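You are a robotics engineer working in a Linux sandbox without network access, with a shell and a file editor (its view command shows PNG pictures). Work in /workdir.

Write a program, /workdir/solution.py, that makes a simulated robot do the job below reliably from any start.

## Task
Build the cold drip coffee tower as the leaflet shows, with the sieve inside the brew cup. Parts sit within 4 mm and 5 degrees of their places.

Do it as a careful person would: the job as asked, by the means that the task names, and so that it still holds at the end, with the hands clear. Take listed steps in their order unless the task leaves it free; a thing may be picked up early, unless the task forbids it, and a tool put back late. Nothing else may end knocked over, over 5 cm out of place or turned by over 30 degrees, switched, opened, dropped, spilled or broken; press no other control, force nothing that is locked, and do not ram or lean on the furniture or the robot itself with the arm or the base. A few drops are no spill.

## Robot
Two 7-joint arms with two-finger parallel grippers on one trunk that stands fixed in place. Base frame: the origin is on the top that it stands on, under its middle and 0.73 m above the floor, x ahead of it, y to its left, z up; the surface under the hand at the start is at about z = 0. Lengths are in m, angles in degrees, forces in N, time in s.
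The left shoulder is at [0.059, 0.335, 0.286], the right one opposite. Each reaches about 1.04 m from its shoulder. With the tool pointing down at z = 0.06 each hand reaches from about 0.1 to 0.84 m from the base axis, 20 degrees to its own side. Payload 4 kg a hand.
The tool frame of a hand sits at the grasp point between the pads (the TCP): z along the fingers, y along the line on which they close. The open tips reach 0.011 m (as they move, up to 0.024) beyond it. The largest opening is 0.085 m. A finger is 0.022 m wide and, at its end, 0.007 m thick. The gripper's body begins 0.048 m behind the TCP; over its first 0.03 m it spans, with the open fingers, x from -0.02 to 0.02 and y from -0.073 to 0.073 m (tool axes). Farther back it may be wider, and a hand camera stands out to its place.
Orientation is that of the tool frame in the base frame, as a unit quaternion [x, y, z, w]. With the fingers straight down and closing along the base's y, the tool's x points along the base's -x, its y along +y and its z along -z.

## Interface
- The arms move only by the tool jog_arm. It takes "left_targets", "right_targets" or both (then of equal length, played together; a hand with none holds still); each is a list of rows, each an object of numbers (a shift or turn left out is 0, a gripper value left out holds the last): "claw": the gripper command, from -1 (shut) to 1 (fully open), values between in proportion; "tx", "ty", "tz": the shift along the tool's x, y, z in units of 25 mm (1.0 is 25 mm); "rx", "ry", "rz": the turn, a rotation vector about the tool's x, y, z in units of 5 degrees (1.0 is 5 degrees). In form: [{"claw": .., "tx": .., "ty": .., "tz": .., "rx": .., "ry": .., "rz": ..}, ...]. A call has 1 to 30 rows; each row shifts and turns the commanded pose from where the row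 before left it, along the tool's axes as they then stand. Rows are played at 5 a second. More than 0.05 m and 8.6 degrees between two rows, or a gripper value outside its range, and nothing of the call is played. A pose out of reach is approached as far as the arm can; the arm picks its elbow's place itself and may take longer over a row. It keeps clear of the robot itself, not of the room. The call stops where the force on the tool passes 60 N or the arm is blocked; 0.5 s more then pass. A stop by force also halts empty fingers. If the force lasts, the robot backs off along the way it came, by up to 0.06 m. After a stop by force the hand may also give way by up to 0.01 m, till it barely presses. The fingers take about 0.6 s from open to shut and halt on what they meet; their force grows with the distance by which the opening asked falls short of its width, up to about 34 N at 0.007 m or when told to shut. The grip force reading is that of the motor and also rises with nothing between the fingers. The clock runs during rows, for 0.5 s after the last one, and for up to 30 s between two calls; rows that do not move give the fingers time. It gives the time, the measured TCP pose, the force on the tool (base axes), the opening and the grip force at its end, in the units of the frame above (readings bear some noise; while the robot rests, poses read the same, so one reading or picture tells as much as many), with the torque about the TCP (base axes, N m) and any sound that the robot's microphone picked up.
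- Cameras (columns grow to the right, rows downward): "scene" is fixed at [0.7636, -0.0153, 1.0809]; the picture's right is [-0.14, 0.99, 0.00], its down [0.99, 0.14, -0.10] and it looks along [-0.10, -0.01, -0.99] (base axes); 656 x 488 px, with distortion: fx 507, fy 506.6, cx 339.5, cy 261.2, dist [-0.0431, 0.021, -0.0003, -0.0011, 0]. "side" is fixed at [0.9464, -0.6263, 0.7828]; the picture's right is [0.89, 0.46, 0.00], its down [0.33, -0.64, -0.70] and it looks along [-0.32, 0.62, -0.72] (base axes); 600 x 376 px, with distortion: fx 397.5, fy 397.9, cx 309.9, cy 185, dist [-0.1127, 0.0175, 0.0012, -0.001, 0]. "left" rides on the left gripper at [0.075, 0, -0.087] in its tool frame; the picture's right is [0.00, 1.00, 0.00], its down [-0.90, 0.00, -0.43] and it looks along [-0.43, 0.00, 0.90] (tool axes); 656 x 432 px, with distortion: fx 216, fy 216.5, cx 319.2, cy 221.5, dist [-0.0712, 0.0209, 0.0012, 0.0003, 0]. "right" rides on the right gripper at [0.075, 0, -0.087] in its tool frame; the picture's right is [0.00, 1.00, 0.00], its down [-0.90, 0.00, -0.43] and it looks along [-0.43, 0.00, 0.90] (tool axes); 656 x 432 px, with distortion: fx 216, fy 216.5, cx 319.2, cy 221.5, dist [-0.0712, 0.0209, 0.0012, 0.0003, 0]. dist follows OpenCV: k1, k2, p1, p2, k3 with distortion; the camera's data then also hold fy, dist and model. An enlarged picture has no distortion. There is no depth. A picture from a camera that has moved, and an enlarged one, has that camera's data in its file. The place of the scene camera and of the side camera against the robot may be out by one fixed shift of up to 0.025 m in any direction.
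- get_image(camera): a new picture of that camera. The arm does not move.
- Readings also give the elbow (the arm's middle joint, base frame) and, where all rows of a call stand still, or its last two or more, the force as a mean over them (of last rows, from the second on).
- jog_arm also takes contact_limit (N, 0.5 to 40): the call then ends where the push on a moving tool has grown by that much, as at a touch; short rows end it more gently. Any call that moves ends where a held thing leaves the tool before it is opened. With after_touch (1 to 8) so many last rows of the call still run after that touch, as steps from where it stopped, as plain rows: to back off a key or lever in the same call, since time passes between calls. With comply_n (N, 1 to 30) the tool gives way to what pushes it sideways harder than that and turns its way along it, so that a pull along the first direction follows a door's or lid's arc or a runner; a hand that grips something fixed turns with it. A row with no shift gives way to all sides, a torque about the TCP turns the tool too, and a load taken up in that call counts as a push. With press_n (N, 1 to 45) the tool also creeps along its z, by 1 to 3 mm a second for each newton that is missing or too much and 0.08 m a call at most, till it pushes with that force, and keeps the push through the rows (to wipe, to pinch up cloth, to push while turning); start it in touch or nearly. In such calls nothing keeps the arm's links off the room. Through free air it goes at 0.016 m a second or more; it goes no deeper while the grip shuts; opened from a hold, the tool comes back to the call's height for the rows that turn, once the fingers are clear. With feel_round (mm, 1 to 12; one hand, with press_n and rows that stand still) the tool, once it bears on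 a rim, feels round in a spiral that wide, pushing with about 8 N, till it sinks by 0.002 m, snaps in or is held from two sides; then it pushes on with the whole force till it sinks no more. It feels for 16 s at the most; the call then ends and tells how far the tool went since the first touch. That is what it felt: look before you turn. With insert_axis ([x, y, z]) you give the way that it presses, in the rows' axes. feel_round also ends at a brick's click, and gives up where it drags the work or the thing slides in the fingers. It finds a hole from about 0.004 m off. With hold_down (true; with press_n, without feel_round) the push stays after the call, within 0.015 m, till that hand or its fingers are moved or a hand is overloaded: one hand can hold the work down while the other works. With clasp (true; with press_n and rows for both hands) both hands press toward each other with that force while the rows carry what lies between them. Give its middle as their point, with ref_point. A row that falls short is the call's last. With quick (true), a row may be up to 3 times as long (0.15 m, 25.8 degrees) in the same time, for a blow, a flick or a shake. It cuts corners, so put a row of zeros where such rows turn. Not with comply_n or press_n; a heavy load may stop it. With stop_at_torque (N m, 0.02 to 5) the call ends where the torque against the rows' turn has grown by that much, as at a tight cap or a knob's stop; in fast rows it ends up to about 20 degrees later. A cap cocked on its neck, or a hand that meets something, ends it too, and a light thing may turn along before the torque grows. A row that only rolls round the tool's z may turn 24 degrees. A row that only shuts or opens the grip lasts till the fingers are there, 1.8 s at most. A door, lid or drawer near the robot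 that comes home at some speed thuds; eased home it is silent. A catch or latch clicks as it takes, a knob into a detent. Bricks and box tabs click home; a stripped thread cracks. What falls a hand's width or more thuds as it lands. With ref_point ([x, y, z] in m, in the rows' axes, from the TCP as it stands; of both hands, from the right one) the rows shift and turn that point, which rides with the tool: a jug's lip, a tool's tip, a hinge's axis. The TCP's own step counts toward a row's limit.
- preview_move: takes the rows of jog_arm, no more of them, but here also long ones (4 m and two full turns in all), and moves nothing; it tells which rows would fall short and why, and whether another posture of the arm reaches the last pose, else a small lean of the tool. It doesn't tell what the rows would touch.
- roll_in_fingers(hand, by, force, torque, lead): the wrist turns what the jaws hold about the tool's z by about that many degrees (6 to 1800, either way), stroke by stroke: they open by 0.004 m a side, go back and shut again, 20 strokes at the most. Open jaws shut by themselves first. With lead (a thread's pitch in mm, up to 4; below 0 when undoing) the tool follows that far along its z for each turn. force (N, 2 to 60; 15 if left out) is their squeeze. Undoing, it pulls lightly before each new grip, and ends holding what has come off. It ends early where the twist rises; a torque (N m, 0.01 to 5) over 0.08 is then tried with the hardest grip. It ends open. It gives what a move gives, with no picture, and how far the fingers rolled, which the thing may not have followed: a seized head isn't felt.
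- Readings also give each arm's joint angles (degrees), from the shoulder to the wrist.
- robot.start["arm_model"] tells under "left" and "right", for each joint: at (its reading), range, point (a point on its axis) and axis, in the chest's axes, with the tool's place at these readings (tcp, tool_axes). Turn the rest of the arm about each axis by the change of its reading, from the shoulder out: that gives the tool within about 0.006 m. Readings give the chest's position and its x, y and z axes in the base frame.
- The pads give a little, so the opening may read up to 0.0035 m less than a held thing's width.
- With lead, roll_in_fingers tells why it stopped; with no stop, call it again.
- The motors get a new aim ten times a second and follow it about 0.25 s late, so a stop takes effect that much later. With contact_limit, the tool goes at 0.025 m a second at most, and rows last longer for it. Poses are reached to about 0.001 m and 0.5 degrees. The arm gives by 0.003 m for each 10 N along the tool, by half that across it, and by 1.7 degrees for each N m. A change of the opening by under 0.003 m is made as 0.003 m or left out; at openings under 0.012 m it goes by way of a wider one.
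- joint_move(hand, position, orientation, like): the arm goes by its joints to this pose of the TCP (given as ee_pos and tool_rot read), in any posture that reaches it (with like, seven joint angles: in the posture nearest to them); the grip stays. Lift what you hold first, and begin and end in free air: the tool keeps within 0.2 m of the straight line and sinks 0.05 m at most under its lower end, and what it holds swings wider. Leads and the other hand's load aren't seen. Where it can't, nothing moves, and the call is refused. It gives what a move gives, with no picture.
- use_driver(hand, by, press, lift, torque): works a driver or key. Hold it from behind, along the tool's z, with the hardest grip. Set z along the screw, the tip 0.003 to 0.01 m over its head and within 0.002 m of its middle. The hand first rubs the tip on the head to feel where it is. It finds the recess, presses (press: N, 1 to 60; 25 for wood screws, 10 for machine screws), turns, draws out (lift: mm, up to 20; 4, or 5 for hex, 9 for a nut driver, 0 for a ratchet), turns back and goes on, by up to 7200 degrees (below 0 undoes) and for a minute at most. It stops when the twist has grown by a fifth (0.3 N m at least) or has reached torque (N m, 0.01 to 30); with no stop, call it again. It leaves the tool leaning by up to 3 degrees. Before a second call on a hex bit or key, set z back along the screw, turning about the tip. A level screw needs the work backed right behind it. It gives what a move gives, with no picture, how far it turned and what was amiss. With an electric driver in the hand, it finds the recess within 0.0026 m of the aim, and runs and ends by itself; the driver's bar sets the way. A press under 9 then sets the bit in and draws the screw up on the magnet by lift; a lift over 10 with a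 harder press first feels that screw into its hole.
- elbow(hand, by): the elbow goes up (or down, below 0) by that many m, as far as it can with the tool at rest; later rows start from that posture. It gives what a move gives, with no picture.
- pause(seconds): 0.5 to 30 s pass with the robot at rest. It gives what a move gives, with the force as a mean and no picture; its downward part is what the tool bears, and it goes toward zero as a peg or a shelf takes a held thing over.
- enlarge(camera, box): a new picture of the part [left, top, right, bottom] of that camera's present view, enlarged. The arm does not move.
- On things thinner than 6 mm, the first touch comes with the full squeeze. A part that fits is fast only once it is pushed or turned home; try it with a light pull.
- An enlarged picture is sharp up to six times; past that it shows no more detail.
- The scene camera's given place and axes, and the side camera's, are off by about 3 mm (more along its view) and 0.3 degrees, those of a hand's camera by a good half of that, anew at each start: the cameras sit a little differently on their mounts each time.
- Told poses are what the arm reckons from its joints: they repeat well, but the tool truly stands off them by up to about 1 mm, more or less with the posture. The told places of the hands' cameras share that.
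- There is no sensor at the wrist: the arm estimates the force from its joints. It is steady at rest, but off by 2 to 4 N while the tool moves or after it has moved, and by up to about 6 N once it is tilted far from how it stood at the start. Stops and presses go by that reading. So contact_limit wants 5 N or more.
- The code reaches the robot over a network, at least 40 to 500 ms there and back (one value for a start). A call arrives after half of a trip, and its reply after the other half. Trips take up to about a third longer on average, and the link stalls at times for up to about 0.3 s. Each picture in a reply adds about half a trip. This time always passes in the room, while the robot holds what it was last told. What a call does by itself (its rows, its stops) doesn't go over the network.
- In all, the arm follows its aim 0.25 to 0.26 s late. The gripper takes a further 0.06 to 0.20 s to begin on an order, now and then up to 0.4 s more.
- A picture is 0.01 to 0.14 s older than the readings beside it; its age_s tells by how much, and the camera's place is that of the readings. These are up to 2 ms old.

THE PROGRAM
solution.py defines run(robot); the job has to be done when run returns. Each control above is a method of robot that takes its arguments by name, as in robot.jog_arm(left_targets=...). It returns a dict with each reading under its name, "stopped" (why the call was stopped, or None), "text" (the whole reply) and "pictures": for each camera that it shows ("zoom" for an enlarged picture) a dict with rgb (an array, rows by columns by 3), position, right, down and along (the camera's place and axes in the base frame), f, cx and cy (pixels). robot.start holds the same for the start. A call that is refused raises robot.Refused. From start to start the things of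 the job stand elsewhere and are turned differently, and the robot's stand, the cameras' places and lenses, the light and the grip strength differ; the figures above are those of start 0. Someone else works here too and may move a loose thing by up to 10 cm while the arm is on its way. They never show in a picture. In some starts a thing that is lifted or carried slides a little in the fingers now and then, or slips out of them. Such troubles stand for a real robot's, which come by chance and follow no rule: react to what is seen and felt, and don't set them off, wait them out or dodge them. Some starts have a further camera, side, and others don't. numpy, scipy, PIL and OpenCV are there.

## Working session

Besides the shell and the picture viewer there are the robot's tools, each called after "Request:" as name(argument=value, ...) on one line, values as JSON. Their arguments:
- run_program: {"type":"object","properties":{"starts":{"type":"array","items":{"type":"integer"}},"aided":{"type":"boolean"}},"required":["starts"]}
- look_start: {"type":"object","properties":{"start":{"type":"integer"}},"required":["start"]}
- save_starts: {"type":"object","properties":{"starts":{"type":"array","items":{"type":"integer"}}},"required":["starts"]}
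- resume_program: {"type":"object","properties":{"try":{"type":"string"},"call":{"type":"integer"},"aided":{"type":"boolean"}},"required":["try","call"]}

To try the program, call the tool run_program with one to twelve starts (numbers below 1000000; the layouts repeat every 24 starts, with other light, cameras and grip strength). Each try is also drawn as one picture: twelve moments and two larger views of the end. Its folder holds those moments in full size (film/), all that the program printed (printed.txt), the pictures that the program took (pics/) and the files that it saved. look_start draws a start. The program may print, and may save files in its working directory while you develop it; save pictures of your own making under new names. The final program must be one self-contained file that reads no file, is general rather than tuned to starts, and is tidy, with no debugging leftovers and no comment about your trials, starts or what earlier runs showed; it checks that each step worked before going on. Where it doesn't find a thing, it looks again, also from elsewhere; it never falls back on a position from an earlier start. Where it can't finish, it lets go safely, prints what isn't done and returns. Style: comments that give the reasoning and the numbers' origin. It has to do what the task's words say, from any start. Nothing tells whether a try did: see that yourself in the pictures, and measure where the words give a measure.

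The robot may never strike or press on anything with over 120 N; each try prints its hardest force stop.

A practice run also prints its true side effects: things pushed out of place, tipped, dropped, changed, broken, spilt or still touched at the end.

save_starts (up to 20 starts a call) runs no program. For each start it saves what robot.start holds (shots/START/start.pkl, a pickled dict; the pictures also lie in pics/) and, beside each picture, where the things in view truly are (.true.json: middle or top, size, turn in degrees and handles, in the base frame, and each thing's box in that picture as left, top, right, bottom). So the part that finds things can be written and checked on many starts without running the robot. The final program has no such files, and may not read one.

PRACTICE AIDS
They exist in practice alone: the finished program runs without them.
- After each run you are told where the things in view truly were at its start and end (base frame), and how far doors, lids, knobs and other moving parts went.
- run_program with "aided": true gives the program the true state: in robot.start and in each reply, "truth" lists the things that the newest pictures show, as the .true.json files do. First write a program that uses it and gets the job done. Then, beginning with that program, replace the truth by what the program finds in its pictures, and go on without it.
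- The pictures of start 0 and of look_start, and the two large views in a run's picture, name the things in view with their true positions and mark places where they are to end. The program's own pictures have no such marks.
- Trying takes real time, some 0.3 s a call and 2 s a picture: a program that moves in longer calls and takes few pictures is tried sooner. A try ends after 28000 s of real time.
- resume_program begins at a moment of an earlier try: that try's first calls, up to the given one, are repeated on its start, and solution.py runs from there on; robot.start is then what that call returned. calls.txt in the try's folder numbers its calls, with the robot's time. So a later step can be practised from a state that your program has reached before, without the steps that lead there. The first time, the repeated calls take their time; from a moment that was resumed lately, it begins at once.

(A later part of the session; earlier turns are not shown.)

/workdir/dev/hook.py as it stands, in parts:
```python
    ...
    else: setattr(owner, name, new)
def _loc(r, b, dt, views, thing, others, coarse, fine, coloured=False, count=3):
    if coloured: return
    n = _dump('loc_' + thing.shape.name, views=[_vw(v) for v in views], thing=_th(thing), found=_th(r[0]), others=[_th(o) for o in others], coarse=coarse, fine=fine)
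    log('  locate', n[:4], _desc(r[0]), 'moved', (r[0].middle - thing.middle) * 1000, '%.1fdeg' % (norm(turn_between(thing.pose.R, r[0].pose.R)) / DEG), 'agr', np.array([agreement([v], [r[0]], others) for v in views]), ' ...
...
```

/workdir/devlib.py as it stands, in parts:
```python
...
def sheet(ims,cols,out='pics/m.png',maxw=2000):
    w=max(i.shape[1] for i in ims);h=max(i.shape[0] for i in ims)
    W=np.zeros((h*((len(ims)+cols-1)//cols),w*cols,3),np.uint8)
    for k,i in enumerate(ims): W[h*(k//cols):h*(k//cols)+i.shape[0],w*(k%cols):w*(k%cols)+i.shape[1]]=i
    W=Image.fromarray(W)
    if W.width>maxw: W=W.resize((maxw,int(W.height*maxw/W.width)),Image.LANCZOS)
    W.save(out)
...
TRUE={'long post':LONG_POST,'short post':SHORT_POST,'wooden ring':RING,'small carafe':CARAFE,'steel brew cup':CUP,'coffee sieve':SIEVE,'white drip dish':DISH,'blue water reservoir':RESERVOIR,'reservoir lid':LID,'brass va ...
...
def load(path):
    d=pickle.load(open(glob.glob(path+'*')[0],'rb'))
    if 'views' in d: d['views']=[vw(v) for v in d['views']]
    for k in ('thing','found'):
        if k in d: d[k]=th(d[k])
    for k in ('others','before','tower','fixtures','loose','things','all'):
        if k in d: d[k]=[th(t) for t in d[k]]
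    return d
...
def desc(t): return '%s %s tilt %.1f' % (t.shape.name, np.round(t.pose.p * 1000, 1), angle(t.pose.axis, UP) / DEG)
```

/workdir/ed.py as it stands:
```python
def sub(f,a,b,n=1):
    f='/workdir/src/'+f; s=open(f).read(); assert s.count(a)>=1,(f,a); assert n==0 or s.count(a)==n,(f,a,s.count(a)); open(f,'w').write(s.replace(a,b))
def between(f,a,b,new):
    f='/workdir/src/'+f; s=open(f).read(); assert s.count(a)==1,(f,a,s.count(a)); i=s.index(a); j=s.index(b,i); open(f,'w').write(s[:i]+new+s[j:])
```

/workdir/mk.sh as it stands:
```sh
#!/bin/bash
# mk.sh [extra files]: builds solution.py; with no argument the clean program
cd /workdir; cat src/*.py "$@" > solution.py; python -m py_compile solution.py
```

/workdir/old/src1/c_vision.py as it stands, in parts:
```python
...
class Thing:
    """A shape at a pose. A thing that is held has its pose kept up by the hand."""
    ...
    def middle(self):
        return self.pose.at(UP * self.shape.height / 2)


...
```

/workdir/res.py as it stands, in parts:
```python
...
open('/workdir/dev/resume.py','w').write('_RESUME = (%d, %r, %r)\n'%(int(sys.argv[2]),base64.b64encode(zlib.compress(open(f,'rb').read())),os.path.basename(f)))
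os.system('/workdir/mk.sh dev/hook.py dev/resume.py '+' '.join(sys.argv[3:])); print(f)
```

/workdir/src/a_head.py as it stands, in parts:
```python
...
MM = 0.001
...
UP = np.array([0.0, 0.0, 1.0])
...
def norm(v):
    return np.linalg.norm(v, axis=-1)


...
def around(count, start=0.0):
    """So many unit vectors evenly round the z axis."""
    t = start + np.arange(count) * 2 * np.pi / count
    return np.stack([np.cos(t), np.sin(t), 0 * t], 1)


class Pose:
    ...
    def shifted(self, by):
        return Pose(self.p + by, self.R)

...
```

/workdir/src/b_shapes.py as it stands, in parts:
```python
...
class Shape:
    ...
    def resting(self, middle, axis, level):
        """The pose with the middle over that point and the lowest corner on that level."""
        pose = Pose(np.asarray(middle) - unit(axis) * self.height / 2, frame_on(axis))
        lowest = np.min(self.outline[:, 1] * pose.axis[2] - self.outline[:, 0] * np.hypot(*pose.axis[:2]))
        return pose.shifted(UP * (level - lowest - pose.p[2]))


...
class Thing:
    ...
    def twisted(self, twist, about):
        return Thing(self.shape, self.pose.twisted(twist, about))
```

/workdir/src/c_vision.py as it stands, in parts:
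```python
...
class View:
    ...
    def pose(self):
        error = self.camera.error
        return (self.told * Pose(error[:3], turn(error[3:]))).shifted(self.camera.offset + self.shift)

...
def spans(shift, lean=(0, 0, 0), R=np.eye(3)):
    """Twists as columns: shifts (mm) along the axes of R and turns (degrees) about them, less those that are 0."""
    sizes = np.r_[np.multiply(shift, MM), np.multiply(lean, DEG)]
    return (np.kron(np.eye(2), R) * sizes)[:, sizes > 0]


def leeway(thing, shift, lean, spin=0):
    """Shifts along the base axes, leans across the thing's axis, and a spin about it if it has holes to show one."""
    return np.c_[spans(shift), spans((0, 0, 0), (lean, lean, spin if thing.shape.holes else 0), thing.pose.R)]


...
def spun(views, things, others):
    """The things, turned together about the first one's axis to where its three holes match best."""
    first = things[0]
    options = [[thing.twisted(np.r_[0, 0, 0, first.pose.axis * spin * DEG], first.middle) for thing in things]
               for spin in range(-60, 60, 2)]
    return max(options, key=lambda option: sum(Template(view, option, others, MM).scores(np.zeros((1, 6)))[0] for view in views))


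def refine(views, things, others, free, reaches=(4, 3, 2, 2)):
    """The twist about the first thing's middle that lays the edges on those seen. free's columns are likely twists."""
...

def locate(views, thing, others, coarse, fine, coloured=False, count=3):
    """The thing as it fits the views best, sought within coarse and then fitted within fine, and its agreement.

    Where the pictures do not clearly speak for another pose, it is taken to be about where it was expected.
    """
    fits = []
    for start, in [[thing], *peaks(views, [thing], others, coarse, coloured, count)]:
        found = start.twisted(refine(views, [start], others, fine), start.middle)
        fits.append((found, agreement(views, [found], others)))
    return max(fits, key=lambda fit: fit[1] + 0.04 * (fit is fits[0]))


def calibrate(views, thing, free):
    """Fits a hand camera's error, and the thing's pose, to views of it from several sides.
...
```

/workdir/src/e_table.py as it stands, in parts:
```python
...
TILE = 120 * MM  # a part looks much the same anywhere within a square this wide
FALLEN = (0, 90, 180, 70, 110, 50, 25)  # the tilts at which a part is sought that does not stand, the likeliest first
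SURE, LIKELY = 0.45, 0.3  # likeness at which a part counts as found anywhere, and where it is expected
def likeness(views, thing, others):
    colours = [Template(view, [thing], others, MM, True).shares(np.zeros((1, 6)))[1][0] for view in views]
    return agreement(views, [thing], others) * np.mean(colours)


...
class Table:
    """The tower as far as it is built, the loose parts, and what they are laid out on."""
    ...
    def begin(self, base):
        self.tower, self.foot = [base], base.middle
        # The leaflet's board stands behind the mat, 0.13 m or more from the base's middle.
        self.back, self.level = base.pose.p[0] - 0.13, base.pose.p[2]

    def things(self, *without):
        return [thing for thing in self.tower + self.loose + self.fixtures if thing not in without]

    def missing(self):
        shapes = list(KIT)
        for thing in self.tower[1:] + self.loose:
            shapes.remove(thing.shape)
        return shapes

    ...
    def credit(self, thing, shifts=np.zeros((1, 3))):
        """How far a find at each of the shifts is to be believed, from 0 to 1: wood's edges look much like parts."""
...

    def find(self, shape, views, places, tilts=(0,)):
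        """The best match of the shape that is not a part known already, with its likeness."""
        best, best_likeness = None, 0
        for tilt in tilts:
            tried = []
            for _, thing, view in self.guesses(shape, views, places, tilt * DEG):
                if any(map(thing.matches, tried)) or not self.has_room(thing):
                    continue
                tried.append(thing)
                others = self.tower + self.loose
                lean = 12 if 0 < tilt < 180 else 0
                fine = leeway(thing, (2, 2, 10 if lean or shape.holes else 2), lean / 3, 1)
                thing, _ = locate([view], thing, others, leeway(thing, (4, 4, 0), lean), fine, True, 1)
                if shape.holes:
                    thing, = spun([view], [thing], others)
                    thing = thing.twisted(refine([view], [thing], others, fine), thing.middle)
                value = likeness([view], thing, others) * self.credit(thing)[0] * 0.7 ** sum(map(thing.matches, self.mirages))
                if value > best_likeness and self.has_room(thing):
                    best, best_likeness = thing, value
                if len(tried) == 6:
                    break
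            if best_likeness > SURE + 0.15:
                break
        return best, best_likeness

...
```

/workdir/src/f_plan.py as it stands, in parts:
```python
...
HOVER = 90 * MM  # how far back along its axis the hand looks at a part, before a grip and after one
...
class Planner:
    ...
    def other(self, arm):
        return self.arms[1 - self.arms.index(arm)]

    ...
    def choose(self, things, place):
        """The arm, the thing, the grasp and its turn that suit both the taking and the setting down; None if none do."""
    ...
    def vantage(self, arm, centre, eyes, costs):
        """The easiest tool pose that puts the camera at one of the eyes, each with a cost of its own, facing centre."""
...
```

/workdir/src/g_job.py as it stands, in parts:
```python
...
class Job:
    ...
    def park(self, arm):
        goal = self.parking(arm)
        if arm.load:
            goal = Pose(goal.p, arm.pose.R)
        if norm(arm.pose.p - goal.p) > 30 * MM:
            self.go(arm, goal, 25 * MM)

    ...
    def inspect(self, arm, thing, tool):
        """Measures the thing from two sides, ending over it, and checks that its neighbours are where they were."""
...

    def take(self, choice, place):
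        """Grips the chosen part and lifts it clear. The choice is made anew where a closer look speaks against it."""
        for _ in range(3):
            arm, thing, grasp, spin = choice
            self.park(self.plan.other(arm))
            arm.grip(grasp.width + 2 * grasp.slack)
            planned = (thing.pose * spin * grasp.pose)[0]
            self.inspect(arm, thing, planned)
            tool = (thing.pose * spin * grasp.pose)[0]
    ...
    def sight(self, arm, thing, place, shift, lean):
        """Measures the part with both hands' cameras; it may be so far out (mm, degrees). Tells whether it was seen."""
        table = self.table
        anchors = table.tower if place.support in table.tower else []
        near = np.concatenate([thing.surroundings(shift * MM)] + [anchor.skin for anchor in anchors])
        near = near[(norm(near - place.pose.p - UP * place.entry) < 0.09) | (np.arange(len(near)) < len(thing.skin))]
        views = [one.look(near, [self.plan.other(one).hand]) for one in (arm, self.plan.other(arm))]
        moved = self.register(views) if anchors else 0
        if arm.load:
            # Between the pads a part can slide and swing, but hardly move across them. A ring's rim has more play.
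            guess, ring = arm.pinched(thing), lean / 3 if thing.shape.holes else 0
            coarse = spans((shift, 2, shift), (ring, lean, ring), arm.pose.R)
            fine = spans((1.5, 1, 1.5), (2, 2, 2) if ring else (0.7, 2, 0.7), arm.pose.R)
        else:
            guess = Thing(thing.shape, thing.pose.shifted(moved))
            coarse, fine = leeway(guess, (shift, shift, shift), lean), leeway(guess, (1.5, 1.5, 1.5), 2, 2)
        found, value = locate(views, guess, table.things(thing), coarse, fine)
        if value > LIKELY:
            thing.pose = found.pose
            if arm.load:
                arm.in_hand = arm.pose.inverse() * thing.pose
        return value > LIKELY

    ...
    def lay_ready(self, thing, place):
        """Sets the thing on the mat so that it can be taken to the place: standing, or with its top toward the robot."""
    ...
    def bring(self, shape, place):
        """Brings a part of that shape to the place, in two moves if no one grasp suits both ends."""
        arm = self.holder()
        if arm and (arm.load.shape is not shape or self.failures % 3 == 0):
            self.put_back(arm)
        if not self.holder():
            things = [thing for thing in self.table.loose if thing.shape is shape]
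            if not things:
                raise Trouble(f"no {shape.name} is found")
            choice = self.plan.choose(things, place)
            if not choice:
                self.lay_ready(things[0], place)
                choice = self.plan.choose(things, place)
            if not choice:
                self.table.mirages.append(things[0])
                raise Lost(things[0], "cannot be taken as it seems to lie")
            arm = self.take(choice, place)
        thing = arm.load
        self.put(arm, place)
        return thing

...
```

```bash
cd /workdir; awk '$1>950 && $1<1160' runs/018_start16/log.txt | grep 'move \|TROUBLE\|TRUTH\|lid\|feel\|grip' | grep -v 'locate d09[3-9]' | cut -c1-190; echo; awk '/CHOOSE.*rod/{f=1} f' runs/018_start18/log.txt | cut -c1-170;  awk '/CHOOSE.*rod/{f=1} f' runs/018_start17/log.txt | cut -c1-170; grep -B5 -A6 'insert False miss 5.5' runs/018_start17/log.txt | cut -c1-170
```

```text
 950.3   feel left left 1.2 F [ 1.9 -2.3 -0.7] j [ 12  45   2  98  13  25 -37] 
 952.4   grip left 0.0 -> 22.1 25.0
 965.9   grip right 85.0 -> 85.1 0.0
 979.2   feel left left 0.3 F [-0.4 -1.8 -0.2] j [-37  90 -91 124 -55 -19 -37] 
 982.2   grip left 30.1 -> 30.4 0.0
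 994.3     move left [0.42 0.52 0.34] err 2.9 mm 0.50 deg j [-75  28 -74  84  27  87  31] pred [27 88 30] strain 0.00
 995.2   grip right 69.5 -> 69.1 0.0
1008.3   feel right left 0.9 F [ 3.3 -1.1  0. ] j [ -7  40   2 107  -3  33 -19] 
1011.0   grip right 0.0 -> 52.0 25.0
1025.0   grip left 85.0 -> 84.8 0.1
1036.7   feel right left 0.9 F [ 1.6 -1.4 -1.2] j [ 27  33  -4  71   2  76 -61] 
1039.7   grip right 60.0 -> 60.0 0.1
1051.4   grip right 76.0 -> 76.0 0.1
1070.0   feel right left 1.0 F [-0.2  0.6  0.4] j [ 39  50 -18  71  19  54 -16] 
1074.7   grip right 0.0 -> 57.9 24.6
1088.4   grip left 85.0 -> 84.8 0.1
1101.3   feel right left 1.4 F [ 0.6 -1.2 -0.5] j [ 22  33 -19  62  11  78  -9] 
1105.1   grip right 65.9 -> 66.4 0.0
1109.7 CHOOSE ('left', 'lid [713.9 118.3   7.4] tilt 0.0', 'tilt 22', array([ 1.51,  0.  , 30.23]), 'slack', 0.008, 'cost 3.39') 2.6s
1119.3   grip left 76.0 -> 75.5 0.0
1126.2   locate d109 lid [712.8 118.    8. ] tilt 0.0 moved [-1.05 -0.39  0.65] 0.0deg agr [0.88 0.85] shifts [0. 0. 0.] [0. 0. 0.] 0.3s
1129.0   locate d110 lid [713.1 118.2   8.9] tilt 0.0 moved [0.23 0.23 0.89] 0.0deg agr [0.98] shifts [0. 0. 0.] 0.1s
1132.2   feel left left 0.7 F [ 0.6 -1.3 -2.6] j [ -8  63 -43  74  43  38   4] 
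1132.2       TRUTH reservoir lid [645. 190.  18.] tilt 0
1134.6   grip left 0.0 -> 0.0 20.1
1136.0   grip left 76.0 -> 76.0 0.1
1138.7 TROUBLE the lid was not between the fingers
1142.7     move left [0.42 0.52 0.34] err 3.4 mm 0.45 deg j [-69  25 -64  83  22  86  37] pred [22 87 36] strain 0.00
1142.7     lid [645.7 189.6   6.9] tilt 0.0 0.78 credit [1.]
1142.7 CHOOSE ('left', 'lid [645.7 189.6   6.9] tilt 0.0', 'tilt 30', array([ 2.01,  0.  , 31.48]), 'slack', 0.008, 'cost 4.02') 2.2s
1147.9   grip left 76.0 -> 76.0 0.0
1153.4   locate d113 lid [644.4 189.1   9.8] tilt 0.4 moved [-1.27 -0.57  2.95] 0.4deg agr [0.89 0.92] shifts [0. 0. 0.] [0. 0. 0.] 0.3s
1158.1   locate d114 lid [644.5 189.1   9.1] tilt 0.4 moved [ 0.11 -0.01 -0.77] 0.0deg agr [0.96] shifts [0. 0. 0.] 0.1s

1081.7 CHOOSE ('left', 'rod [704.5  24.8   7.6] tilt 0.0', 'tilt 30', array([  4.72,   0.  , 109.68]), 'slack', 0.008, 'cost 3.31') 4.0s
1094.4   grip left 32.0 -> 32.5 0.1
1104.3   locate d086 rod [705.2  25.4   9.3] tilt 1.2 moved [-0.27  0.85  1.7 ] 1.2deg agr [0.77 0.77] shifts [0. 0. 0.] [0. 0. 0.] 0.5s
1110.3   locate d087 rod [705.5  25.2   6.8] tilt 1.2 moved [ 0.29 -0.24 -2.51] 0.0deg agr [0.9] shifts [0. 0. 0.] 0.1s
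1114.0   feel left left 0.5 F [-0.9  0.5 -0.1] j [  0  58 -31  64   0  45  62] 
1116.9   grip left 0.0 -> 15.7 39.5
1137.1   grip right 85.0 -> 85.1 0.0
1137.1   locate d088 rod [550.8 -29.2 363.1] tilt 1.0 moved [-0.26 -0.51 -1.38] 0.4deg agr [0.8  0.82] shifts [-0.01 -0.06  1.  ] [-0.02  0.12  0.43] 0.6s
1145.1   locate d089 rod [549.6 -26.3 339.7] tilt 0.3 moved [-0.28 -0.52 -0.38] 0.3deg agr [0.8  0.74] shifts [-0.07  0.12  0.7 ] [ 0.29 -0.03  0.38] 0.5s
1159.9   feel left left 0.7 F [-0.8  1.   0.5] j [ 20  21 -19  79   3  52   7] 
1159.9   locate d090 rod [544.5 -19.1 249.9] tilt 4.6 moved [-2.98  2.69 -3.18] 4.4deg agr [0.85 0.64] shifts [ 0.04 -0.02  0.13] [ 0.24  0.72 -0.1 ] 0.3s
1159.9   insert False miss 8.6
1167.9       TRUTH brass valve rod [548. -25. 401.] tilt 0
1167.9   locate d091 rod [547.  -25.1 351.7] tilt 0.2 moved [ 2.05 -3.73  2.96] 4.4deg agr [0.77 0.74] shifts [ 0.19 -0.21 -0.35] [ 0.21  0.8  -0.09] 0.4s
1173.0   locate d092 rod [550.1 -25.  339.9] tilt 0.5 moved [-0.8  -0.76  0.19] 0.1deg agr [0.72 0.75] shifts [-0.06 -0.06 -0.54] [ 0.36  0.58 -0.16] 0.4s
1190.4   feel left left 0.6 F [-0.7 -1.   0.1] j [ 20  20 -19  80   3  52   8] 
1190.4   locate d093 rod [544.4 -18.5 250.2] tilt 4.5 moved [-3.46  2.71 -3.  ] 4.9deg agr [0.85 0.63] shifts [-0.3  -0.36  0.23] [ 0.34  0.82 -0.37] 0.2s
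1190.4   insert False miss 8.9
1198.2   locate d094 rod [549.7 -25.7 351.2] tilt 0.4 moved [ 2.38 -3.62  2.57] 4.9deg agr [0.78 0.79] shifts [-0.01 -0.02  0.42] [ 0.33  0.74 -0.29] 0.5s
1203.4   locate d095 rod [549.5 -25.6 339.6] tilt 0.1 moved [-0.33 -0.38 -0.21] 0.0deg agr [0.8  0.76] shifts [-0.04 -0.02  0.39] [ 0.53  0.83 -0.4 ] 0.4s
1220.6   feel left left 1.9 F [-0.6 -0.4  0. ] j [ 20  21 -19  79   2  52   8] 
1220.6   locate d096 rod [544.3 -18.9 250.7] tilt 4.4 moved [-2.84  2.17 -1.99] 4.3deg agr [0.84 0.63] shifts [-0.22 -0.24  0.68] [ 0.54  0.96 -0.34] 0.3s
1220.6   insert False miss 8.5
1228.6   locate d097 rod [548.5 -24.5 350.9] tilt 0.2 moved [ 1.87 -3.61  2.35] 4.5deg agr [0.76 0.78] shifts [ 0.07 -0.09 -0.41] [ 0.27  0.65 -0.24] 0.5s
1233.8   locate d098 rod [549.4 -25.9 336.4] tilt 0.4 moved [-0.82 -0.46 -3.18] 0.2deg agr [0.83 0.74] shifts [ 0.11 -0.21 -0.65] [ 0.4   0.89 -0.25] 0.4s
1238.2       TRUTH brass valve rod [550. -25. 392.] tilt 0
1239.5   locate d099 rod [550.2 -24.1 339.7] tilt 0.2 moved [-0.41 -0.2   0.17] 0.1deg agr [0.84 0.7 ] shifts [-0.04 -0.02  0.1 ] [ 0.47  0.81 -0.27] 0.4s
1256.6   feel left left 1.4 F [ 1.1 -0.1  0.6] j [ 20  20 -19  79   2  53   8] 
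1256.6   locate d100 rod [548.1 -23.1 250.8] tilt 0.4 moved [-0.03 -0.13 -1.86] 0.4deg agr [0.78 0.63] shifts [0.03 0.06 0.03] [ 0.05  0.55 -0.12] 0.4s
1256.6   insert True miss 3.2
1262.1   grip left 23.7 -> 24.5 0.1
1267.3   locate d101 rod [547.9 -24.6 253.8] tilt 0.5 moved [-0.75  1.05  1.07] 0.5deg agr [0.78 0.67] shifts [ 0.08 -0.13 -0.2 ] [ 0.23  0.54 -0.05] 0.4s
1267.3 PLACED rod [548.3 -24.4 252.7] tilt 0.0 off [-1.46  1.29] cpu 32 real 1658
1267.3 SNAP s0630_step15.pkl
1279.3 END real 1665 rss 446 MB
 996.1 CHOOSE ('left', 'rod [705.   26.4   6.8] tilt 0.0', 'tilt 30', array([  4.72,   0.  , 109.68]), 'slack', 0.008, 'cost 3.31') 4.4s
1008.4   grip left 32.0 -> 31.9 0.0
1016.2   locate d093 rod [705.8  25.2   9.4] tilt 1.2 moved [-0.   -0.64  2.58] 1.2deg agr [0.78 0.8 ] shifts [0. 0. 0.] [0. 0. 0.] 0.5s
1021.1   locate d094 rod [705.8  25.2   7.1] tilt 1.2 moved [-0.03 -0.01 -2.28] 0.0deg agr [0.9] shifts [0. 0. 0.] 0.1s
1024.2   feel left left 0.4 F [-0.3  0.7  1.1] j [  4  56 -22  64 -12  46  68] 
1028.5   grip left 0.0 -> 15.6 26.6
1046.9   grip right 85.0 -> 85.2 0.1
1046.9   locate d095 rod [553.2 -25.3 363. ] tilt 0.7 moved [ 0.28 -0.09 -0.95] 0.5deg agr [0.79 0.81] shifts [ 0.08 -0.06 -0.01] [-0.08  1.26  0.18] 0.5s
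1051.1   locate d096 rod [550.5 -26.3 340.9] tilt 0.5 moved [ 0.12 -0.37  0.53] 0.3deg agr [0.81 0.81] shifts [ 0.04 -0.04  0.24] [0.13 0.84 0.18] 0.4s
1066.3   feel left left 1.6 F [-0.9  2.2  0.5] j [ 25  20 -11  80  -2  52  12] 
1066.3   locate d097 rod [544.9 -16.1 246.8] tilt 5.7 moved [-2.14  4.02 -7.4 ] 5.7deg agr [0.61 0.63] shifts [ 0.81 -0.81 -0.33] [0.41 0.88 0.06] 0.2s
1066.3   insert False miss 12.4
1073.5       TRUTH brass valve rod [549. -24. 404.] tilt 0
1073.5   locate d098 rod [550.  -23.8 356. ] tilt 0.2 moved [ 3.51 -3.15  7.  ] 6.2deg agr [0.78 0.76] shifts [-0.03 -0.02  0.4 ] [0.55 0.87 0.12] 0.5s
1077.7   locate d099 rod [550.7 -25.9 340.2] tilt 0.4 moved [0.22 0.02 0.03] 0.3deg agr [0.81 0.65] shifts [-0.05  0.04  0.41] [0.4  0.38 0.25] 0.4s
1093.0   feel left left 2.4 F [0.5 1.  0.5] j [ 25  20 -11  79  -2  53  11] 
1093.0   locate d100 rod [548.3 -23.2 253.8] tilt 0.5 moved [-0.02  0.07  0.2 ] 0.6deg agr [0.77 0.58] shifts [ 0.29 -0.35  0.  ] [0.46 0.45 0.29] 0.4s
1093.0   insert True miss 2.4
1097.9   grip left 23.6 -> 23.6 0.0
1102.5   locate d101 rod [550.9 -23.6 253.6] tilt 0.8 moved [0.74 0.49 0.16] 0.8deg agr [0.77 0.6 ] shifts [ 0.41 -0.31 -0.64] [0.18 0.85 0.07] 0.4s
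1102.5 PLACED rod [550.6 -24.2 253.5] tilt 0.0 off [-0.29  0.85] cpu 19 real 1437
1102.5 SNAP s0650_step15.pkl
1108.9     move left [0.42 0.52 0.34] err 3.0 mm 0.27 deg j [-16  13  16  85  -3  82  62] pred [-2 82 60] strain 0.00
1112.9 END real 1442 rss 449 MB
 477.4   locate d040 sieve [550.2 -24.9 213.4] tilt 0.3 moved [0.26 0.47 0.74] 0.3deg agr [0.77 0.74] shifts [0.14 0.09 0.12] [-0.23  0.14  0.03] 0.4s
 483.5   locate d041 sieve [551.5 -24.9 187.8] tilt 0.5 moved [-0.01 -0.07  0.35] 0.5deg agr [0.8  0.78] shifts [-0.02 -0.05  0.35] [-0.2   0.5   0.17] 0.5s
 493.7   feel right left 1.7 F [ 0.5  0.1 -0.8] j [ 17  45 -31  65  23  75  -2] 
 493.7       TRUTH coffee sieve [551. -25. 157.] tilt 1
 493.7   locate d042 sieve [551.7 -25.4 135.7] tilt 0.5 moved [ 0.03 -0.65 -3.61] 0.2deg agr [0.8 0. ] shifts [0.24 0.04 0.48] [-0.18  0.25 -0.06] 0.4s
 493.7   insert False miss 5.5
 499.2   locate d043 sieve [550.8 -23.8 197.6] tilt 0.6 moved [ 0.54 -0.3   0.72] 0.1deg agr [0.8  0.73] shifts [0.26 0.13 0.2 ] [-0.17 -0.   -0.17] 0.5s
 505.0   locate d044 sieve [551.3 -23.4 187. ] tilt 0.2 moved [ 0.26 -0.08  0.33] 0.3deg agr [0.83 0.77] shifts [0.15 0.04 0.27] [-0.21  0.3  -0.05] 0.5s
 515.3   feel right left 1.8 F [ 0.9  0.4 -0.8] j [ 17  45 -32  65  22  76  -1] 
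 515.3   locate d045 sieve [550.1 -26.2 138.5] tilt 0.4 moved [ 0.03 -0.32 -1.89] 0.3deg agr [0.81 0.01] shifts [ 0.15  0.24 -0.49] [-0.43  0.15  0.05] 0.5s
 515.3   insert True miss 3.1
 519.4   grip right 17.7 -> 17.3 0.0
```

```bash
cd /workdir; cat > e1.py <<'E'
from ed import *
sub('e_table.py','FALLEN = (0, 90, 180, 70, 110, 50, 25)','FALLEN = (0, 90, 180, 78, 102, 54, 25)')
between('e_table.py','                others = self.tower + self.loose\n                lean = 12','                value = likeness([view], thing, others) *','''                others = self.tower + self.loose
                thing = self.fit(view, thing, tilt)
''')
sub('e_table.py','''    def find(self, shape''','''    def fit(self, view, thing, tilt):
        """Fits a rough match closely. One picture hardly tells height or tilt, so what lies flat is kept on the mat."""
        others, shape = self.tower + self.loose, thing.shape
        if tilt == 90:
            coarse, fine = spans((4, 4, 0), (0, 0, 12)), spans((2, 2, 0), (0, 0, 4))
        elif tilt % 180:
            coarse, fine = leeway(thing, (4, 4, 0), 12), leeway(thing, (2, 2, 10), 4, 1)
        else:
            coarse, fine = spans((4, 4, 0)), leeway(thing, (2, 2, 10 if shape.holes else 2), 0, 1)
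        thing, _ = locate([view], thing, others, coarse, fine, True, 1)
        if shape.holes:
            thing, = spun([view], [thing], others)
            thing = thing.twisted(refine([view], [thing], others, fine), thing.middle)
        sunk = max(shape.resting(thing.middle, thing.pose.axis, self.level).p[2] - thing.pose.p[2], 0)
        sight = view.pose.p - thing.middle
        return Thing(shape, thing.pose.shifted(sight * sunk / sight[2]))

    def find(self, shape''')
sub('e_table.py','''                others = self.tower + self.loose
                thing = self.fit(view, thing, tilt)
                value = likeness([view], thing, others) * self.credit(thing)[0] * 0.7 ** sum(map(thing.matches, self.mirages))
''','''                thing = self.fit(view, thing, tilt)
                value = likeness([view], thing, self.tower + self.loose) * self.credit(thing)[0]
                value *= 0.7 ** sum(map(thing.matches, self.mirages))
''')
sub('c_vision.py','''def locate(views, thing, others, coarse, fine, coloured=False, count=3):''','''def locate(views, thing, others, coarse, fine, coloured=False, count=3, trust=0.04):''')
sub('c_vision.py','''    Where the pictures do not clearly speak for another pose, it is taken to be about where it was expected.''','''    Unless another pose agrees better by more than trust, it is taken to be about where it was expected.''')
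sub('c_vision.py','''fit[1] + 0.04 * (fit is fits[0]))


def calibrate''','''fit[1] + trust * (fit is fits[0]))


def calibrate''')
sub('g_job.py','''        found, value = locate(views, guess, table.things(thing), coarse, fine)
''','''        # Little shows of a part that is down in its place, and that little fits many poses nearly as well.
        trust = 0.15 if norm(thing.pose.p - place.pose.p) < place.drop + 4 * MM else 0.04
        found, value = locate(views, guess, table.things(thing), coarse, fine, trust=trust)
''')
sub('g_job.py','''            choice = self.plan.choose(things, place)
            if not choice:
                self.lay_ready(things[0], place)
''','''            choice = self.plan.choose(things, place)
            if not choice:
                self.look_closer(things[0])
                choice = self.plan.choose(things, place)
            if not choice:
                self.lay_ready(things[0], place)
''')
sub('g_job.py','''    def take(self, choice, place):''','''    def look_closer(self, thing):
        arm = self.arms[int(thing.middle[1] < 0)]
        self.park(self.plan.other(arm))
        eyes = thing.middle + np.concatenate([height * UP + 0.06 * around(8) for height in (0.24, 0.32, 0.4)])
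        hover = self.plan.vantage(arm, thing.middle, eyes, 5 * eyes[:, 2])
        self.inspect(arm, thing, hover.shifted(hover.axis * HOVER))

    def take(self, choice, place):''')
s=open('dev/hook.py').read()
s=s.replace("coloured=False, count=3):","coloured=False, count=3, trust=0):")
open('dev/hook.py','w').write(s)
E
python e1.py
cat > t20.py <<'E'
from devlib import *
for path in sys.argv[1:]:
    d=load('runs/'+path); T=Table(); T.begin(d['tower'][0]); T.tower=d['tower']; T.loose=list(d['before']); T.fixtures=d['fixtures']
    s=T.missing()[0]; t0=time.time()
    t,v=T.find(s,d['views'],d['places'],FALLEN)
    tr=[(x['centre'],x['tilt']) for x in (d['truth']['things'] if isinstance(d['truth'],dict) else d['truth']) if TRUE.get(x['name']) is s and x['tilt']>3]
    print(path,desc(t),t.middle*1000,'%.2f'%v,tr,'%.0fs'%(time.time()-t0))
E
python t20.py 018_start16/d070 018_start16/d086 017_start10/d069 017_start0/d002 017_start0/d007 017_start11/d002 015_start4/d002
cat > t21.py <<'E'
from devlib import *
ims=[]
for p in sys.argv[1:]:
    d=load('runs/'+p); now,first=d['views']
    e=np.median(first.tone/now.tone,(0,1)); df=np.abs(cv2.GaussianBlur(now.tone*e-first.tone,(0,0),0.8)).max(2); print(e,np.percentile(df,(50,80,90)))
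    ims+=[(now.rgb*255).astype(np.uint8),np.dstack([np.clip(df*2550,0,255).astype(np.uint8)]*2+[d['changes']*255])]
sheet(ims,2)
E
python t21.py 018_start16/d068 018_start15/d0*changes 2>&1 | tail -3 || true; ls runs/018_start15 | grep changes
```

```text
018_start16/d070 short post [603.7 203.   18.6] tilt 90.0 [652.1355 213.4165  18.5674] 0.76 [([0.637, 0.211, 0.019], 90)] 11s
018_start16/d086 short post [687.6 271.7  18.6] tilt 90.0 [639.5979 259.7054  18.5674] 0.82 [([0.637, 0.26, 0.019], 90)] 12s
017_start10/d069 short post [660.  276.4  19.2] tilt 90.0 [646.9648 228.6966  19.2164] 0.75 [([0.646, 0.227, 0.019], 90)] 10s
017_start0/d002 reservoir [527.1 118.7  33. ] tilt 80.2 [568.057   87.9127  41.8772] 0.64 [([0.567, 0.088, 0.041], 81)] 5s
017_start0/d007 reservoir [540.3 141.7  29. ] tilt 75.4 [564.3121  97.4433  42.1062] 0.64 [([0.563, 0.098, 0.043], 74)] 5s
017_start11/d002 reservoir [532.4 204.6  37.2] tilt 90.0 [579.0005 181.4933  37.234 ] 0.67 [([0.578, 0.182, 0.037], 90)] 2s
015_start4/d002 reservoir [493.3 209.1  25.2] tilt 56.6 [503.1072 166.8403  53.8751] 0.61 [([0.502, 0.167, 0.047], 58)] 12s
[1.021  1.0218 1.0233] [0.0052 0.0095 0.0146]
[1.037  1.0375 1.0387] [0.0065 0.0145 0.0255]
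d046_changes.pkl
```

View /workdir/pics/m.png

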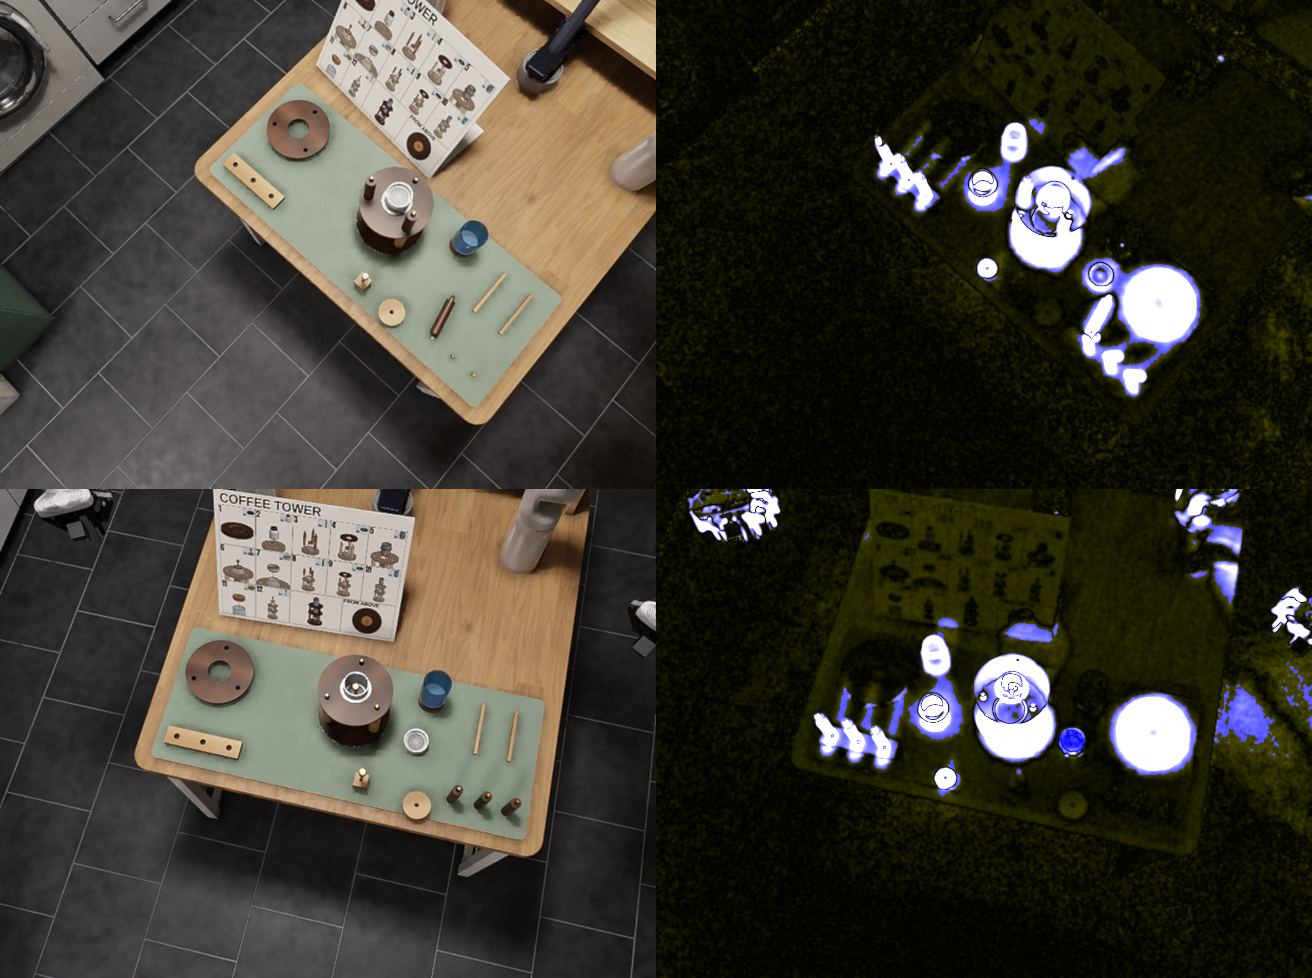

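```bash
cd /workdir; ./mk.sh dev/hook.py
```

```text
(no output)
```

Request:
run_program(starts=[20,21,22,23,25,26], aided=true)

```text
start 20: the program ran to its end; ended at 1165 s after 594 calls; force stops 0; side effects: none; picture: runs/019_start20/film.png
truly, at the start (base frame, m): long post middle [0.695, -0.175, 0.085], turned 90.0 degrees; short post middle [0.695, 0.325, 0.058], turned 90.0 degrees; long post middle [0.695, -0.235, 0.085], turned 90.0 degrees; short post middle [0.695, 0.385, 0.058], turned 90.0 degrees; long post middle [0.695, -0.295, 0.085], turned 90.0 degrees; short post middle [0.695, 0.445, 0.058], turned 90.0 degrees; wooden ring middle [0.525, -0.245, 0.023], turned 90.0 degrees; wooden ring middle [0.525, 0.395, 0.023], turned 90.0 degrees; small carafe middle [0.48, -0.09, 0.049], turned 90.0 degrees; steel brew cup middle [0.568, -0.094, 0.038], turned 64.0 degrees; coffee sieve middle [0.661, -0.115, 0.03], turned -85.0 degrees; white drip dish middle [0.573, 0.223, 0.019], turned -45.0 degrees; blue water reservoir middle [0.48, 0.24, 0.061], turned 90.0 degrees; reservoir lid middle [0.695, 0.225, 0.018], turned 90.0 degrees; brass valve rod middle [0.704, 0.126, 0.057], turned 90.0 degrees; coffee tower leaflet middle [0.294, -0.061, 0.133], turned 89.0 degrees
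truly, at the end (base frame, m): long post middle [0.58, 0.127, 0.09], turned 124.0 degrees; short post middle [0.58, 0.023, 0.202], turned 90.0 degrees; long post middle [0.58, 0.023, 0.09], turned 90.0 degrees; short post middle [0.58, 0.127, 0.202], turned 105.0 degrees; long post middle [0.49, 0.075, 0.09], turned 136.0 degrees; short post middle [0.49, 0.076, 0.202], turned 45.0 degrees; wooden ring middle [0.55, 0.075, 0.148], turned -30.0 degrees; wooden ring middle [0.55, 0.076, 0.242], turned -30.0 degrees; small carafe middle [0.55, 0.076, 0.069], turned 105.0 degrees; steel brew cup middle [0.549, 0.075, 0.15], turned 93.0 degrees; coffee sieve middle [0.549, 0.075, 0.146], turned 151.0 degrees; white drip dish middle [0.55, 0.075, 0.184], turned -180.0 degrees; blue water reservoir middle [0.55, 0.075, 0.269], turned 105.0 degrees; reservoir lid middle [0.55, 0.076, 0.324], turned 75.0 degrees; brass valve rod middle [0.549, 0.075, 0.302], turned 135.0 degrees
Trouble: the lid slipped out of the fingers.
The tower is built.

start 21: the program ran to its end; ended at 1038 s after 595 calls; force stops 0; side effects: none; picture: runs/019_start21/film.png
truly, at the start (base frame, m): long post middle [0.695, -0.275, 0.085], turned 90.0 degrees; short post middle [0.695, 0.225, 0.058], turned 90.0 degrees; long post middle [0.695, -0.335, 0.085], turned 90.0 degrees; short post middle [0.695, 0.285, 0.058], turned 90.0 degrees; long post middle [0.695, -0.395, 0.085], turned 90.0 degrees; short post middle [0.695, 0.345, 0.058], turned 90.0 degrees; wooden ring middle [0.525, -0.345, 0.023], turned 90.0 degrees; wooden ring middle [0.525, 0.295, 0.023], turned 90.0 degrees; small carafe middle [0.488, -0.185, 0.049], turned -22.0 degrees; steel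 brew cup middle [0.604, -0.176, 0.038], turned 45.0 degrees; coffee sieve middle [0.676, -0.031, 0.03], turned 117.0 degrees; white drip dish middle [0.615, 0.155, 0.019], turned -54.0 degrees; blue water reservoir middle [0.48, 0.14, 0.061], turned 90.0 degrees; reservoir lid middle [0.721, 0.15, 0.018], turned 46.0 degrees; brass valve rod middle [0.704, 0.026, 0.057], turned 90.0 degrees; tower base middle [0.55, -0.025, 0.021], turned 90.0 degrees
truly, at the end (base frame, m): long post middle [0.58, 0.027, 0.09], turned 121.0 degrees; short post middle [0.58, 0.028, 0.202], turned 90.0 degrees; long post middle [0.58, -0.077, 0.09], turned 90.0 degrees; short post middle [0.49, -0.025, 0.202], turned 44.0 degrees; long post middle [0.49, -0.025, 0.09], turned 135.0 degrees; short post middle [0.58, -0.077, 0.202], turned 75.0 degrees; wooden ring middle [0.55, -0.024, 0.242], turned 90.0 degrees; wooden ring middle [0.55, -0.025, 0.148], turned 90.0 degrees; small carafe middle [0.55, -0.025, 0.069], turned -8.0 degrees; steel brew cup middle [0.549, -0.025, 0.15], turned 30.0 degrees; coffee sieve middle [0.55, -0.024, 0.146], turned 131.0 degrees; white drip dish middle [0.549, -0.024, 0.184], turned -84.0 degrees; blue water reservoir middle [0.549, -0.024, 0.269], turned 76.0 degrees; reservoir lid middle [0.548, -0.023, 0.324], turned 46.0 degrees; brass valve rod middle [0.548, -0.024, 0.302], turned 105.0 degrees; coffee tower leaflet middle [0.246, -0.202, 0.133], turned 91.0 degrees
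The tower is built.

start 22: the program ran to its end; ended at 994 s after 592 calls; force stops 0; side effects: none; picture: runs/019_start22/film.png
truly, at the start (base frame, m): long post middle [0.695, -0.275, 0.085], turned 90.0 degrees; short post middle [0.695, 0.225, 0.058], turned 90.0 degrees; long post middle [0.695, -0.335, 0.085], turned 90.0 degrees; short post middle [0.695, 0.285, 0.058], turned 90.0 degrees; long post middle [0.695, -0.395, 0.085], turned 90.0 degrees; short post middle [0.695, 0.345, 0.058], turned 90.0 degrees; wooden ring middle [0.525, -0.345, 0.023], turned 90.0 degrees; wooden ring middle [0.525, 0.295, 0.023], turned 90.0 degrees; small carafe middle [0.493, -0.163, 0.049], turned 7.0 degrees; steel brew cup middle [0.589, -0.165, 0.038], turned -105.0 degrees; coffee sieve middle [0.691, -0.052, 0.03], turned -115.0 degrees; white drip dish middle [0.573, 0.157, 0.019], turned -175.0 degrees; blue water reservoir middle [0.48, 0.14, 0.061], turned 90.0 degrees; reservoir lid middle [0.679, 0.092, 0.018], turned -81.0 degrees; brass valve rod middle [0.704, 0.026, 0.057], turned 90.0 degrees; coffee tower leaflet middle [0.268, -0.211, 0.133], turned 83.0 degrees
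truly, at the end (base frame, m): long post middle [0.581, 0.026, 0.09], turned 121.0 degrees; short post middle [0.58, -0.078, 0.202], turned 28.0 degrees; long post middle [0.58, -0.077, 0.09], turned 90.0 degrees; short post middle [0.491, -0.025, 0.202], turned 59.0 degrees; long post middle [0.491, -0.025, 0.09], turned 134.0 degrees; short post middle [0.58, 0.026, 0.202], turned 89.0 degrees; wooden ring middle [0.55, -0.025, 0.148], turned 89.0 degrees; wooden ring middle [0.55, -0.025, 0.242], turned 89.0 degrees; small carafe middle [0.551, -0.027, 0.069], turned 23.0 degrees; steel brew cup middle [0.551, -0.024, 0.15], turned -2.0 degrees; coffee sieve middle [0.551, -0.025, 0.146], turned -121.0 degrees; white drip dish middle [0.55, -0.025, 0.184], turned 168.0 degrees; blue water reservoir middle [0.55, -0.026, 0.269], turned 74.0 degrees; reservoir lid middle [0.551, -0.025, 0.324], turned -66.0 degrees; brass valve rod middle [0.551, -0.025, 0.302], turned 119.0 degrees; coffee tower leaflet middle [0.268, -0.211, 0.133], turned 83.0 degrees
The tower is built.

start 23: the program ran to its end; ended at 1211 s after 616 calls; force stops 0; side effects: none; picture: runs/019_start23/film.png
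truly, at the start (base frame, m): long post middle [0.695, -0.275, 0.085], turned 90.0 degrees; short post middle [0.695, 0.225, 0.058], turned 90.0 degrees; long post middle [0.695, -0.335, 0.085], turned 90.0 degrees; short post middle [0.695, 0.285, 0.058], turned 90.0 degrees; long post middle [0.695, -0.395, 0.085], turned 90.0 degrees; short post middle [0.695, 0.345, 0.058], turned 90.0 degrees; wooden ring middle [0.525, -0.345, 0.023], turned 90.0 degrees; wooden ring middle [0.525, 0.295, 0.023], turned 90.0 degrees; small carafe middle [0.471, -0.169, 0.049], turned 143.0 degrees; steel brew cup middle [0.564, -0.193, 0.038], turned 4.0 degrees; coffee sieve middle [0.692, -0.129, 0.03], turned -36.0 degrees; white drip dish middle [0.576, 0.134, 0.019], turned 62.0 degrees; blue water reservoir middle [0.48, 0.14, 0.061], turned 90.0 degrees; reservoir lid middle [0.735, 0.139, 0.018], turned -84.0 degrees; brass valve rod middle [0.704, 0.026, 0.057], turned 90.0 degrees; tower base middle [0.55, -0.025, 0.021], turned 90.0 degrees
truly, at the end (base frame, m): long post middle [0.49, -0.025, 0.09], turned 106.0 degrees; short post middle [0.491, -0.025, 0.202], turned 59.0 degrees; long post middle [0.58, -0.077, 0.09], turned 150.0 degrees; short post middle [0.58, 0.026, 0.202], turned 90.0 degrees; long post middle [0.58, 0.026, 0.09], turned 120.0 degrees; short post middle [0.58, -0.077, 0.202], turned 92.0 degrees; wooden ring middle [0.55, -0.025, 0.148], turned 90.0 degrees; wooden ring middle [0.55, -0.025, 0.242], turned 90.0 degrees; small carafe middle [0.55, -0.026, 0.069], turned 173.0 degrees; steel brew cup middle [0.55, -0.026, 0.15], turned 20.0 degrees; coffee sieve middle [0.551, -0.026, 0.146], turned -39.0 degrees; white drip dish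 middle [0.55, -0.026, 0.184], turned 77.0 degrees; blue water reservoir middle [0.55, -0.026, 0.269], turned 74.0 degrees; reservoir lid middle [0.55, -0.025, 0.324], turned -85.0 degrees; brass valve rod middle [0.55, -0.026, 0.302], turned 120.0 degrees
The tower is built.

start 25: the program ran to its end; ended at 1050 s after 588 calls; force stops 0; side effects: none; picture: runs/019_start25/film.png
truly, at the start (base frame, m): long post middle [0.695, -0.175, 0.085], turned 90.0 degrees; short post middle [0.695, 0.325, 0.058], turned 90.0 degrees; long post middle [0.695, -0.235, 0.085], turned 90.0 degrees; short post middle [0.695, 0.385, 0.058], turned 90.0 degrees; long post middle [0.695, -0.295, 0.085], turned 90.0 degrees; short post middle [0.695, 0.445, 0.058], turned 90.0 degrees; wooden ring middle [0.525, -0.245, 0.023], turned 90.0 degrees; wooden ring middle [0.525, 0.395, 0.023], turned 90.0 degrees; small carafe middle [0.48, -0.09, 0.049], turned 90.0 degrees; steel brew cup middle [0.579, -0.115, 0.038], turned 107.0 degrees; coffee sieve middle [0.734, 0.023, 0.03], turned 29.0 degrees; white drip dish middle [0.584, 0.213, 0.019], turned 14.0 degrees; blue water reservoir middle [0.48, 0.24, 0.061], turned 90.0 degrees; reservoir lid middle [0.725, 0.26, 0.018], turned -142.0 degrees; brass valve rod middle [0.704, 0.126, 0.057], turned 90.0 degrees; coffee tower leaflet middle [0.233, -0.049, 0.133], turned 98.0 degrees
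truly, at the end (base frame, m): long post middle [0.58, 0.023, 0.09], turned 90.0 degrees; short post middle [0.579, 0.023, 0.202], turned 89.0 degrees; long post middle [0.58, 0.127, 0.09], turned 90.0 degrees; short post middle [0.58, 0.127, 0.202], turned 91.0 degrees; long post middle [0.49, 0.075, 0.09], turned 120.0 degrees; short post middle [0.49, 0.076, 0.202], turned 44.0 degrees; wooden ring middle [0.549, 0.076, 0.242], turned -31.0 degrees; wooden ring middle [0.55, 0.075, 0.148], turned -31.0 degrees; small carafe middle [0.55, 0.075, 0.069], turned 105.0 degrees; steel brew cup middle [0.549, 0.076, 0.15], turned 121.0 degrees; coffee sieve middle [0.549, 0.077, 0.146], turned 38.0 degrees; white drip dish middle [0.55, 0.076, 0.184], turned -121.0 degrees; blue water reservoir middle [0.55, 0.076, 0.269], turned 89.0 degrees; reservoir lid middle [0.55, 0.075, 0.324], turned -161.0 degrees; brass valve rod middle [0.55, 0.075, 0.302], turned 134.0 degrees
The tower is built.

start 26: the program ran to its end; ended at 374 s after 201 calls; force stops 0; side effects: none; picture: runs/019_start26/film.png
truly, at the start (base frame, m): long post middle [0.695, -0.275, 0.085], turned 90.0 degrees; short post middle [0.695, 0.225, 0.058], turned 90.0 degrees; long post middle [0.695, -0.335, 0.085], turned 90.0 degrees; short post middle [0.695, 0.285, 0.058], turned 90.0 degrees; long post middle [0.695, -0.395, 0.085], turned 90.0 degrees; short post middle [0.695, 0.345, 0.058], turned 90.0 degrees; wooden ring middle [0.525, -0.345, 0.023], turned 90.0 degrees; wooden ring middle [0.525, 0.295, 0.023], turned 90.0 degrees; small carafe middle [0.488, -0.211, 0.049], turned -97.0 degrees; steel brew cup middle [0.59, -0.19, 0.038], turned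 90.0 degrees; coffee sieve middle [0.663, -0.195, 0.03], turned 110.0 degrees; white drip dish middle [0.59, 0.14, 0.019], turned 90.0 degrees; blue water reservoir middle [0.48, 0.14, 0.061], turned 90.0 degrees; reservoir lid middle [0.721, 0.108, 0.018], turned 110.0 degrees; brass valve rod middle [0.704, 0.026, 0.057], turned 90.0 degrees; coffee tower leaflet middle [0.254, -0.243, 0.133], turned 87.0 degrees
truly, at the end (base frame, m): long post middle [0.695, -0.275, 0.085], turned 90.0 degrees; short post middle [0.695, 0.225, 0.058], turned 90.0 degrees; long post middle [0.695, -0.335, 0.085], turned 90.0 degrees; short post middle [0.695, 0.285, 0.058], turned 90.0 degrees; long post middle [0.695, -0.395, 0.085], turned 90.0 degrees; short post middle [0.695, 0.345, 0.058], turned 90.0 degrees; wooden ring middle [0.525, -0.345, 0.023], turned 90.0 degrees; wooden ring middle [0.525, 0.295, 0.023], turned 90.0 degrees; small carafe middle [0.488, -0.211, 0.049], turned -97.0 degrees; steel brew cup middle [0.59, -0.19, 0.038], turned 90.0 degrees; coffee sieve middle [0.663, -0.195, 0.03], turned 110.0 degrees; white drip dish middle [0.59, 0.14, 0.019], turned 90.0 degrees; blue water reservoir middle [0.48, 0.14, 0.061], turned 90.0 degrees; reservoir lid middle [0.721, 0.108, 0.018], turned 110.0 degrees; brass valve rod middle [0.704, 0.026, 0.057], turned 90.0 degrees; tower base middle [0.55, -0.025, 0.021], turned 90.0 degrees
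Trouble: the right arm does not reach [ 0.55 -0.03  0.3 ].
Trouble: the right arm does not reach [ 0.55 -0.03  0.3 ].
Trouble: the right arm does not reach [ 0.55 -0.03  0.3 ].
Trouble: the right arm does not reach [ 0.55 -0.03  0.3 ].
Trouble: the right arm does not reach [ 0.55 -0.03  0.3 ].
Trouble: the right arm does not reach [ 0.55 -0.03  0.3 ].
Trouble: the right arm does not reach [ 0.55 -0.03  0.3 ].
Trouble: the right arm does not reach [ 0.55 -0.03  0.3 ].
Not in place: carafe, long post, long post, long post, ring, cup, sieve, dish, short post, short post, short post, ring, reservoir, lid, rod.
```

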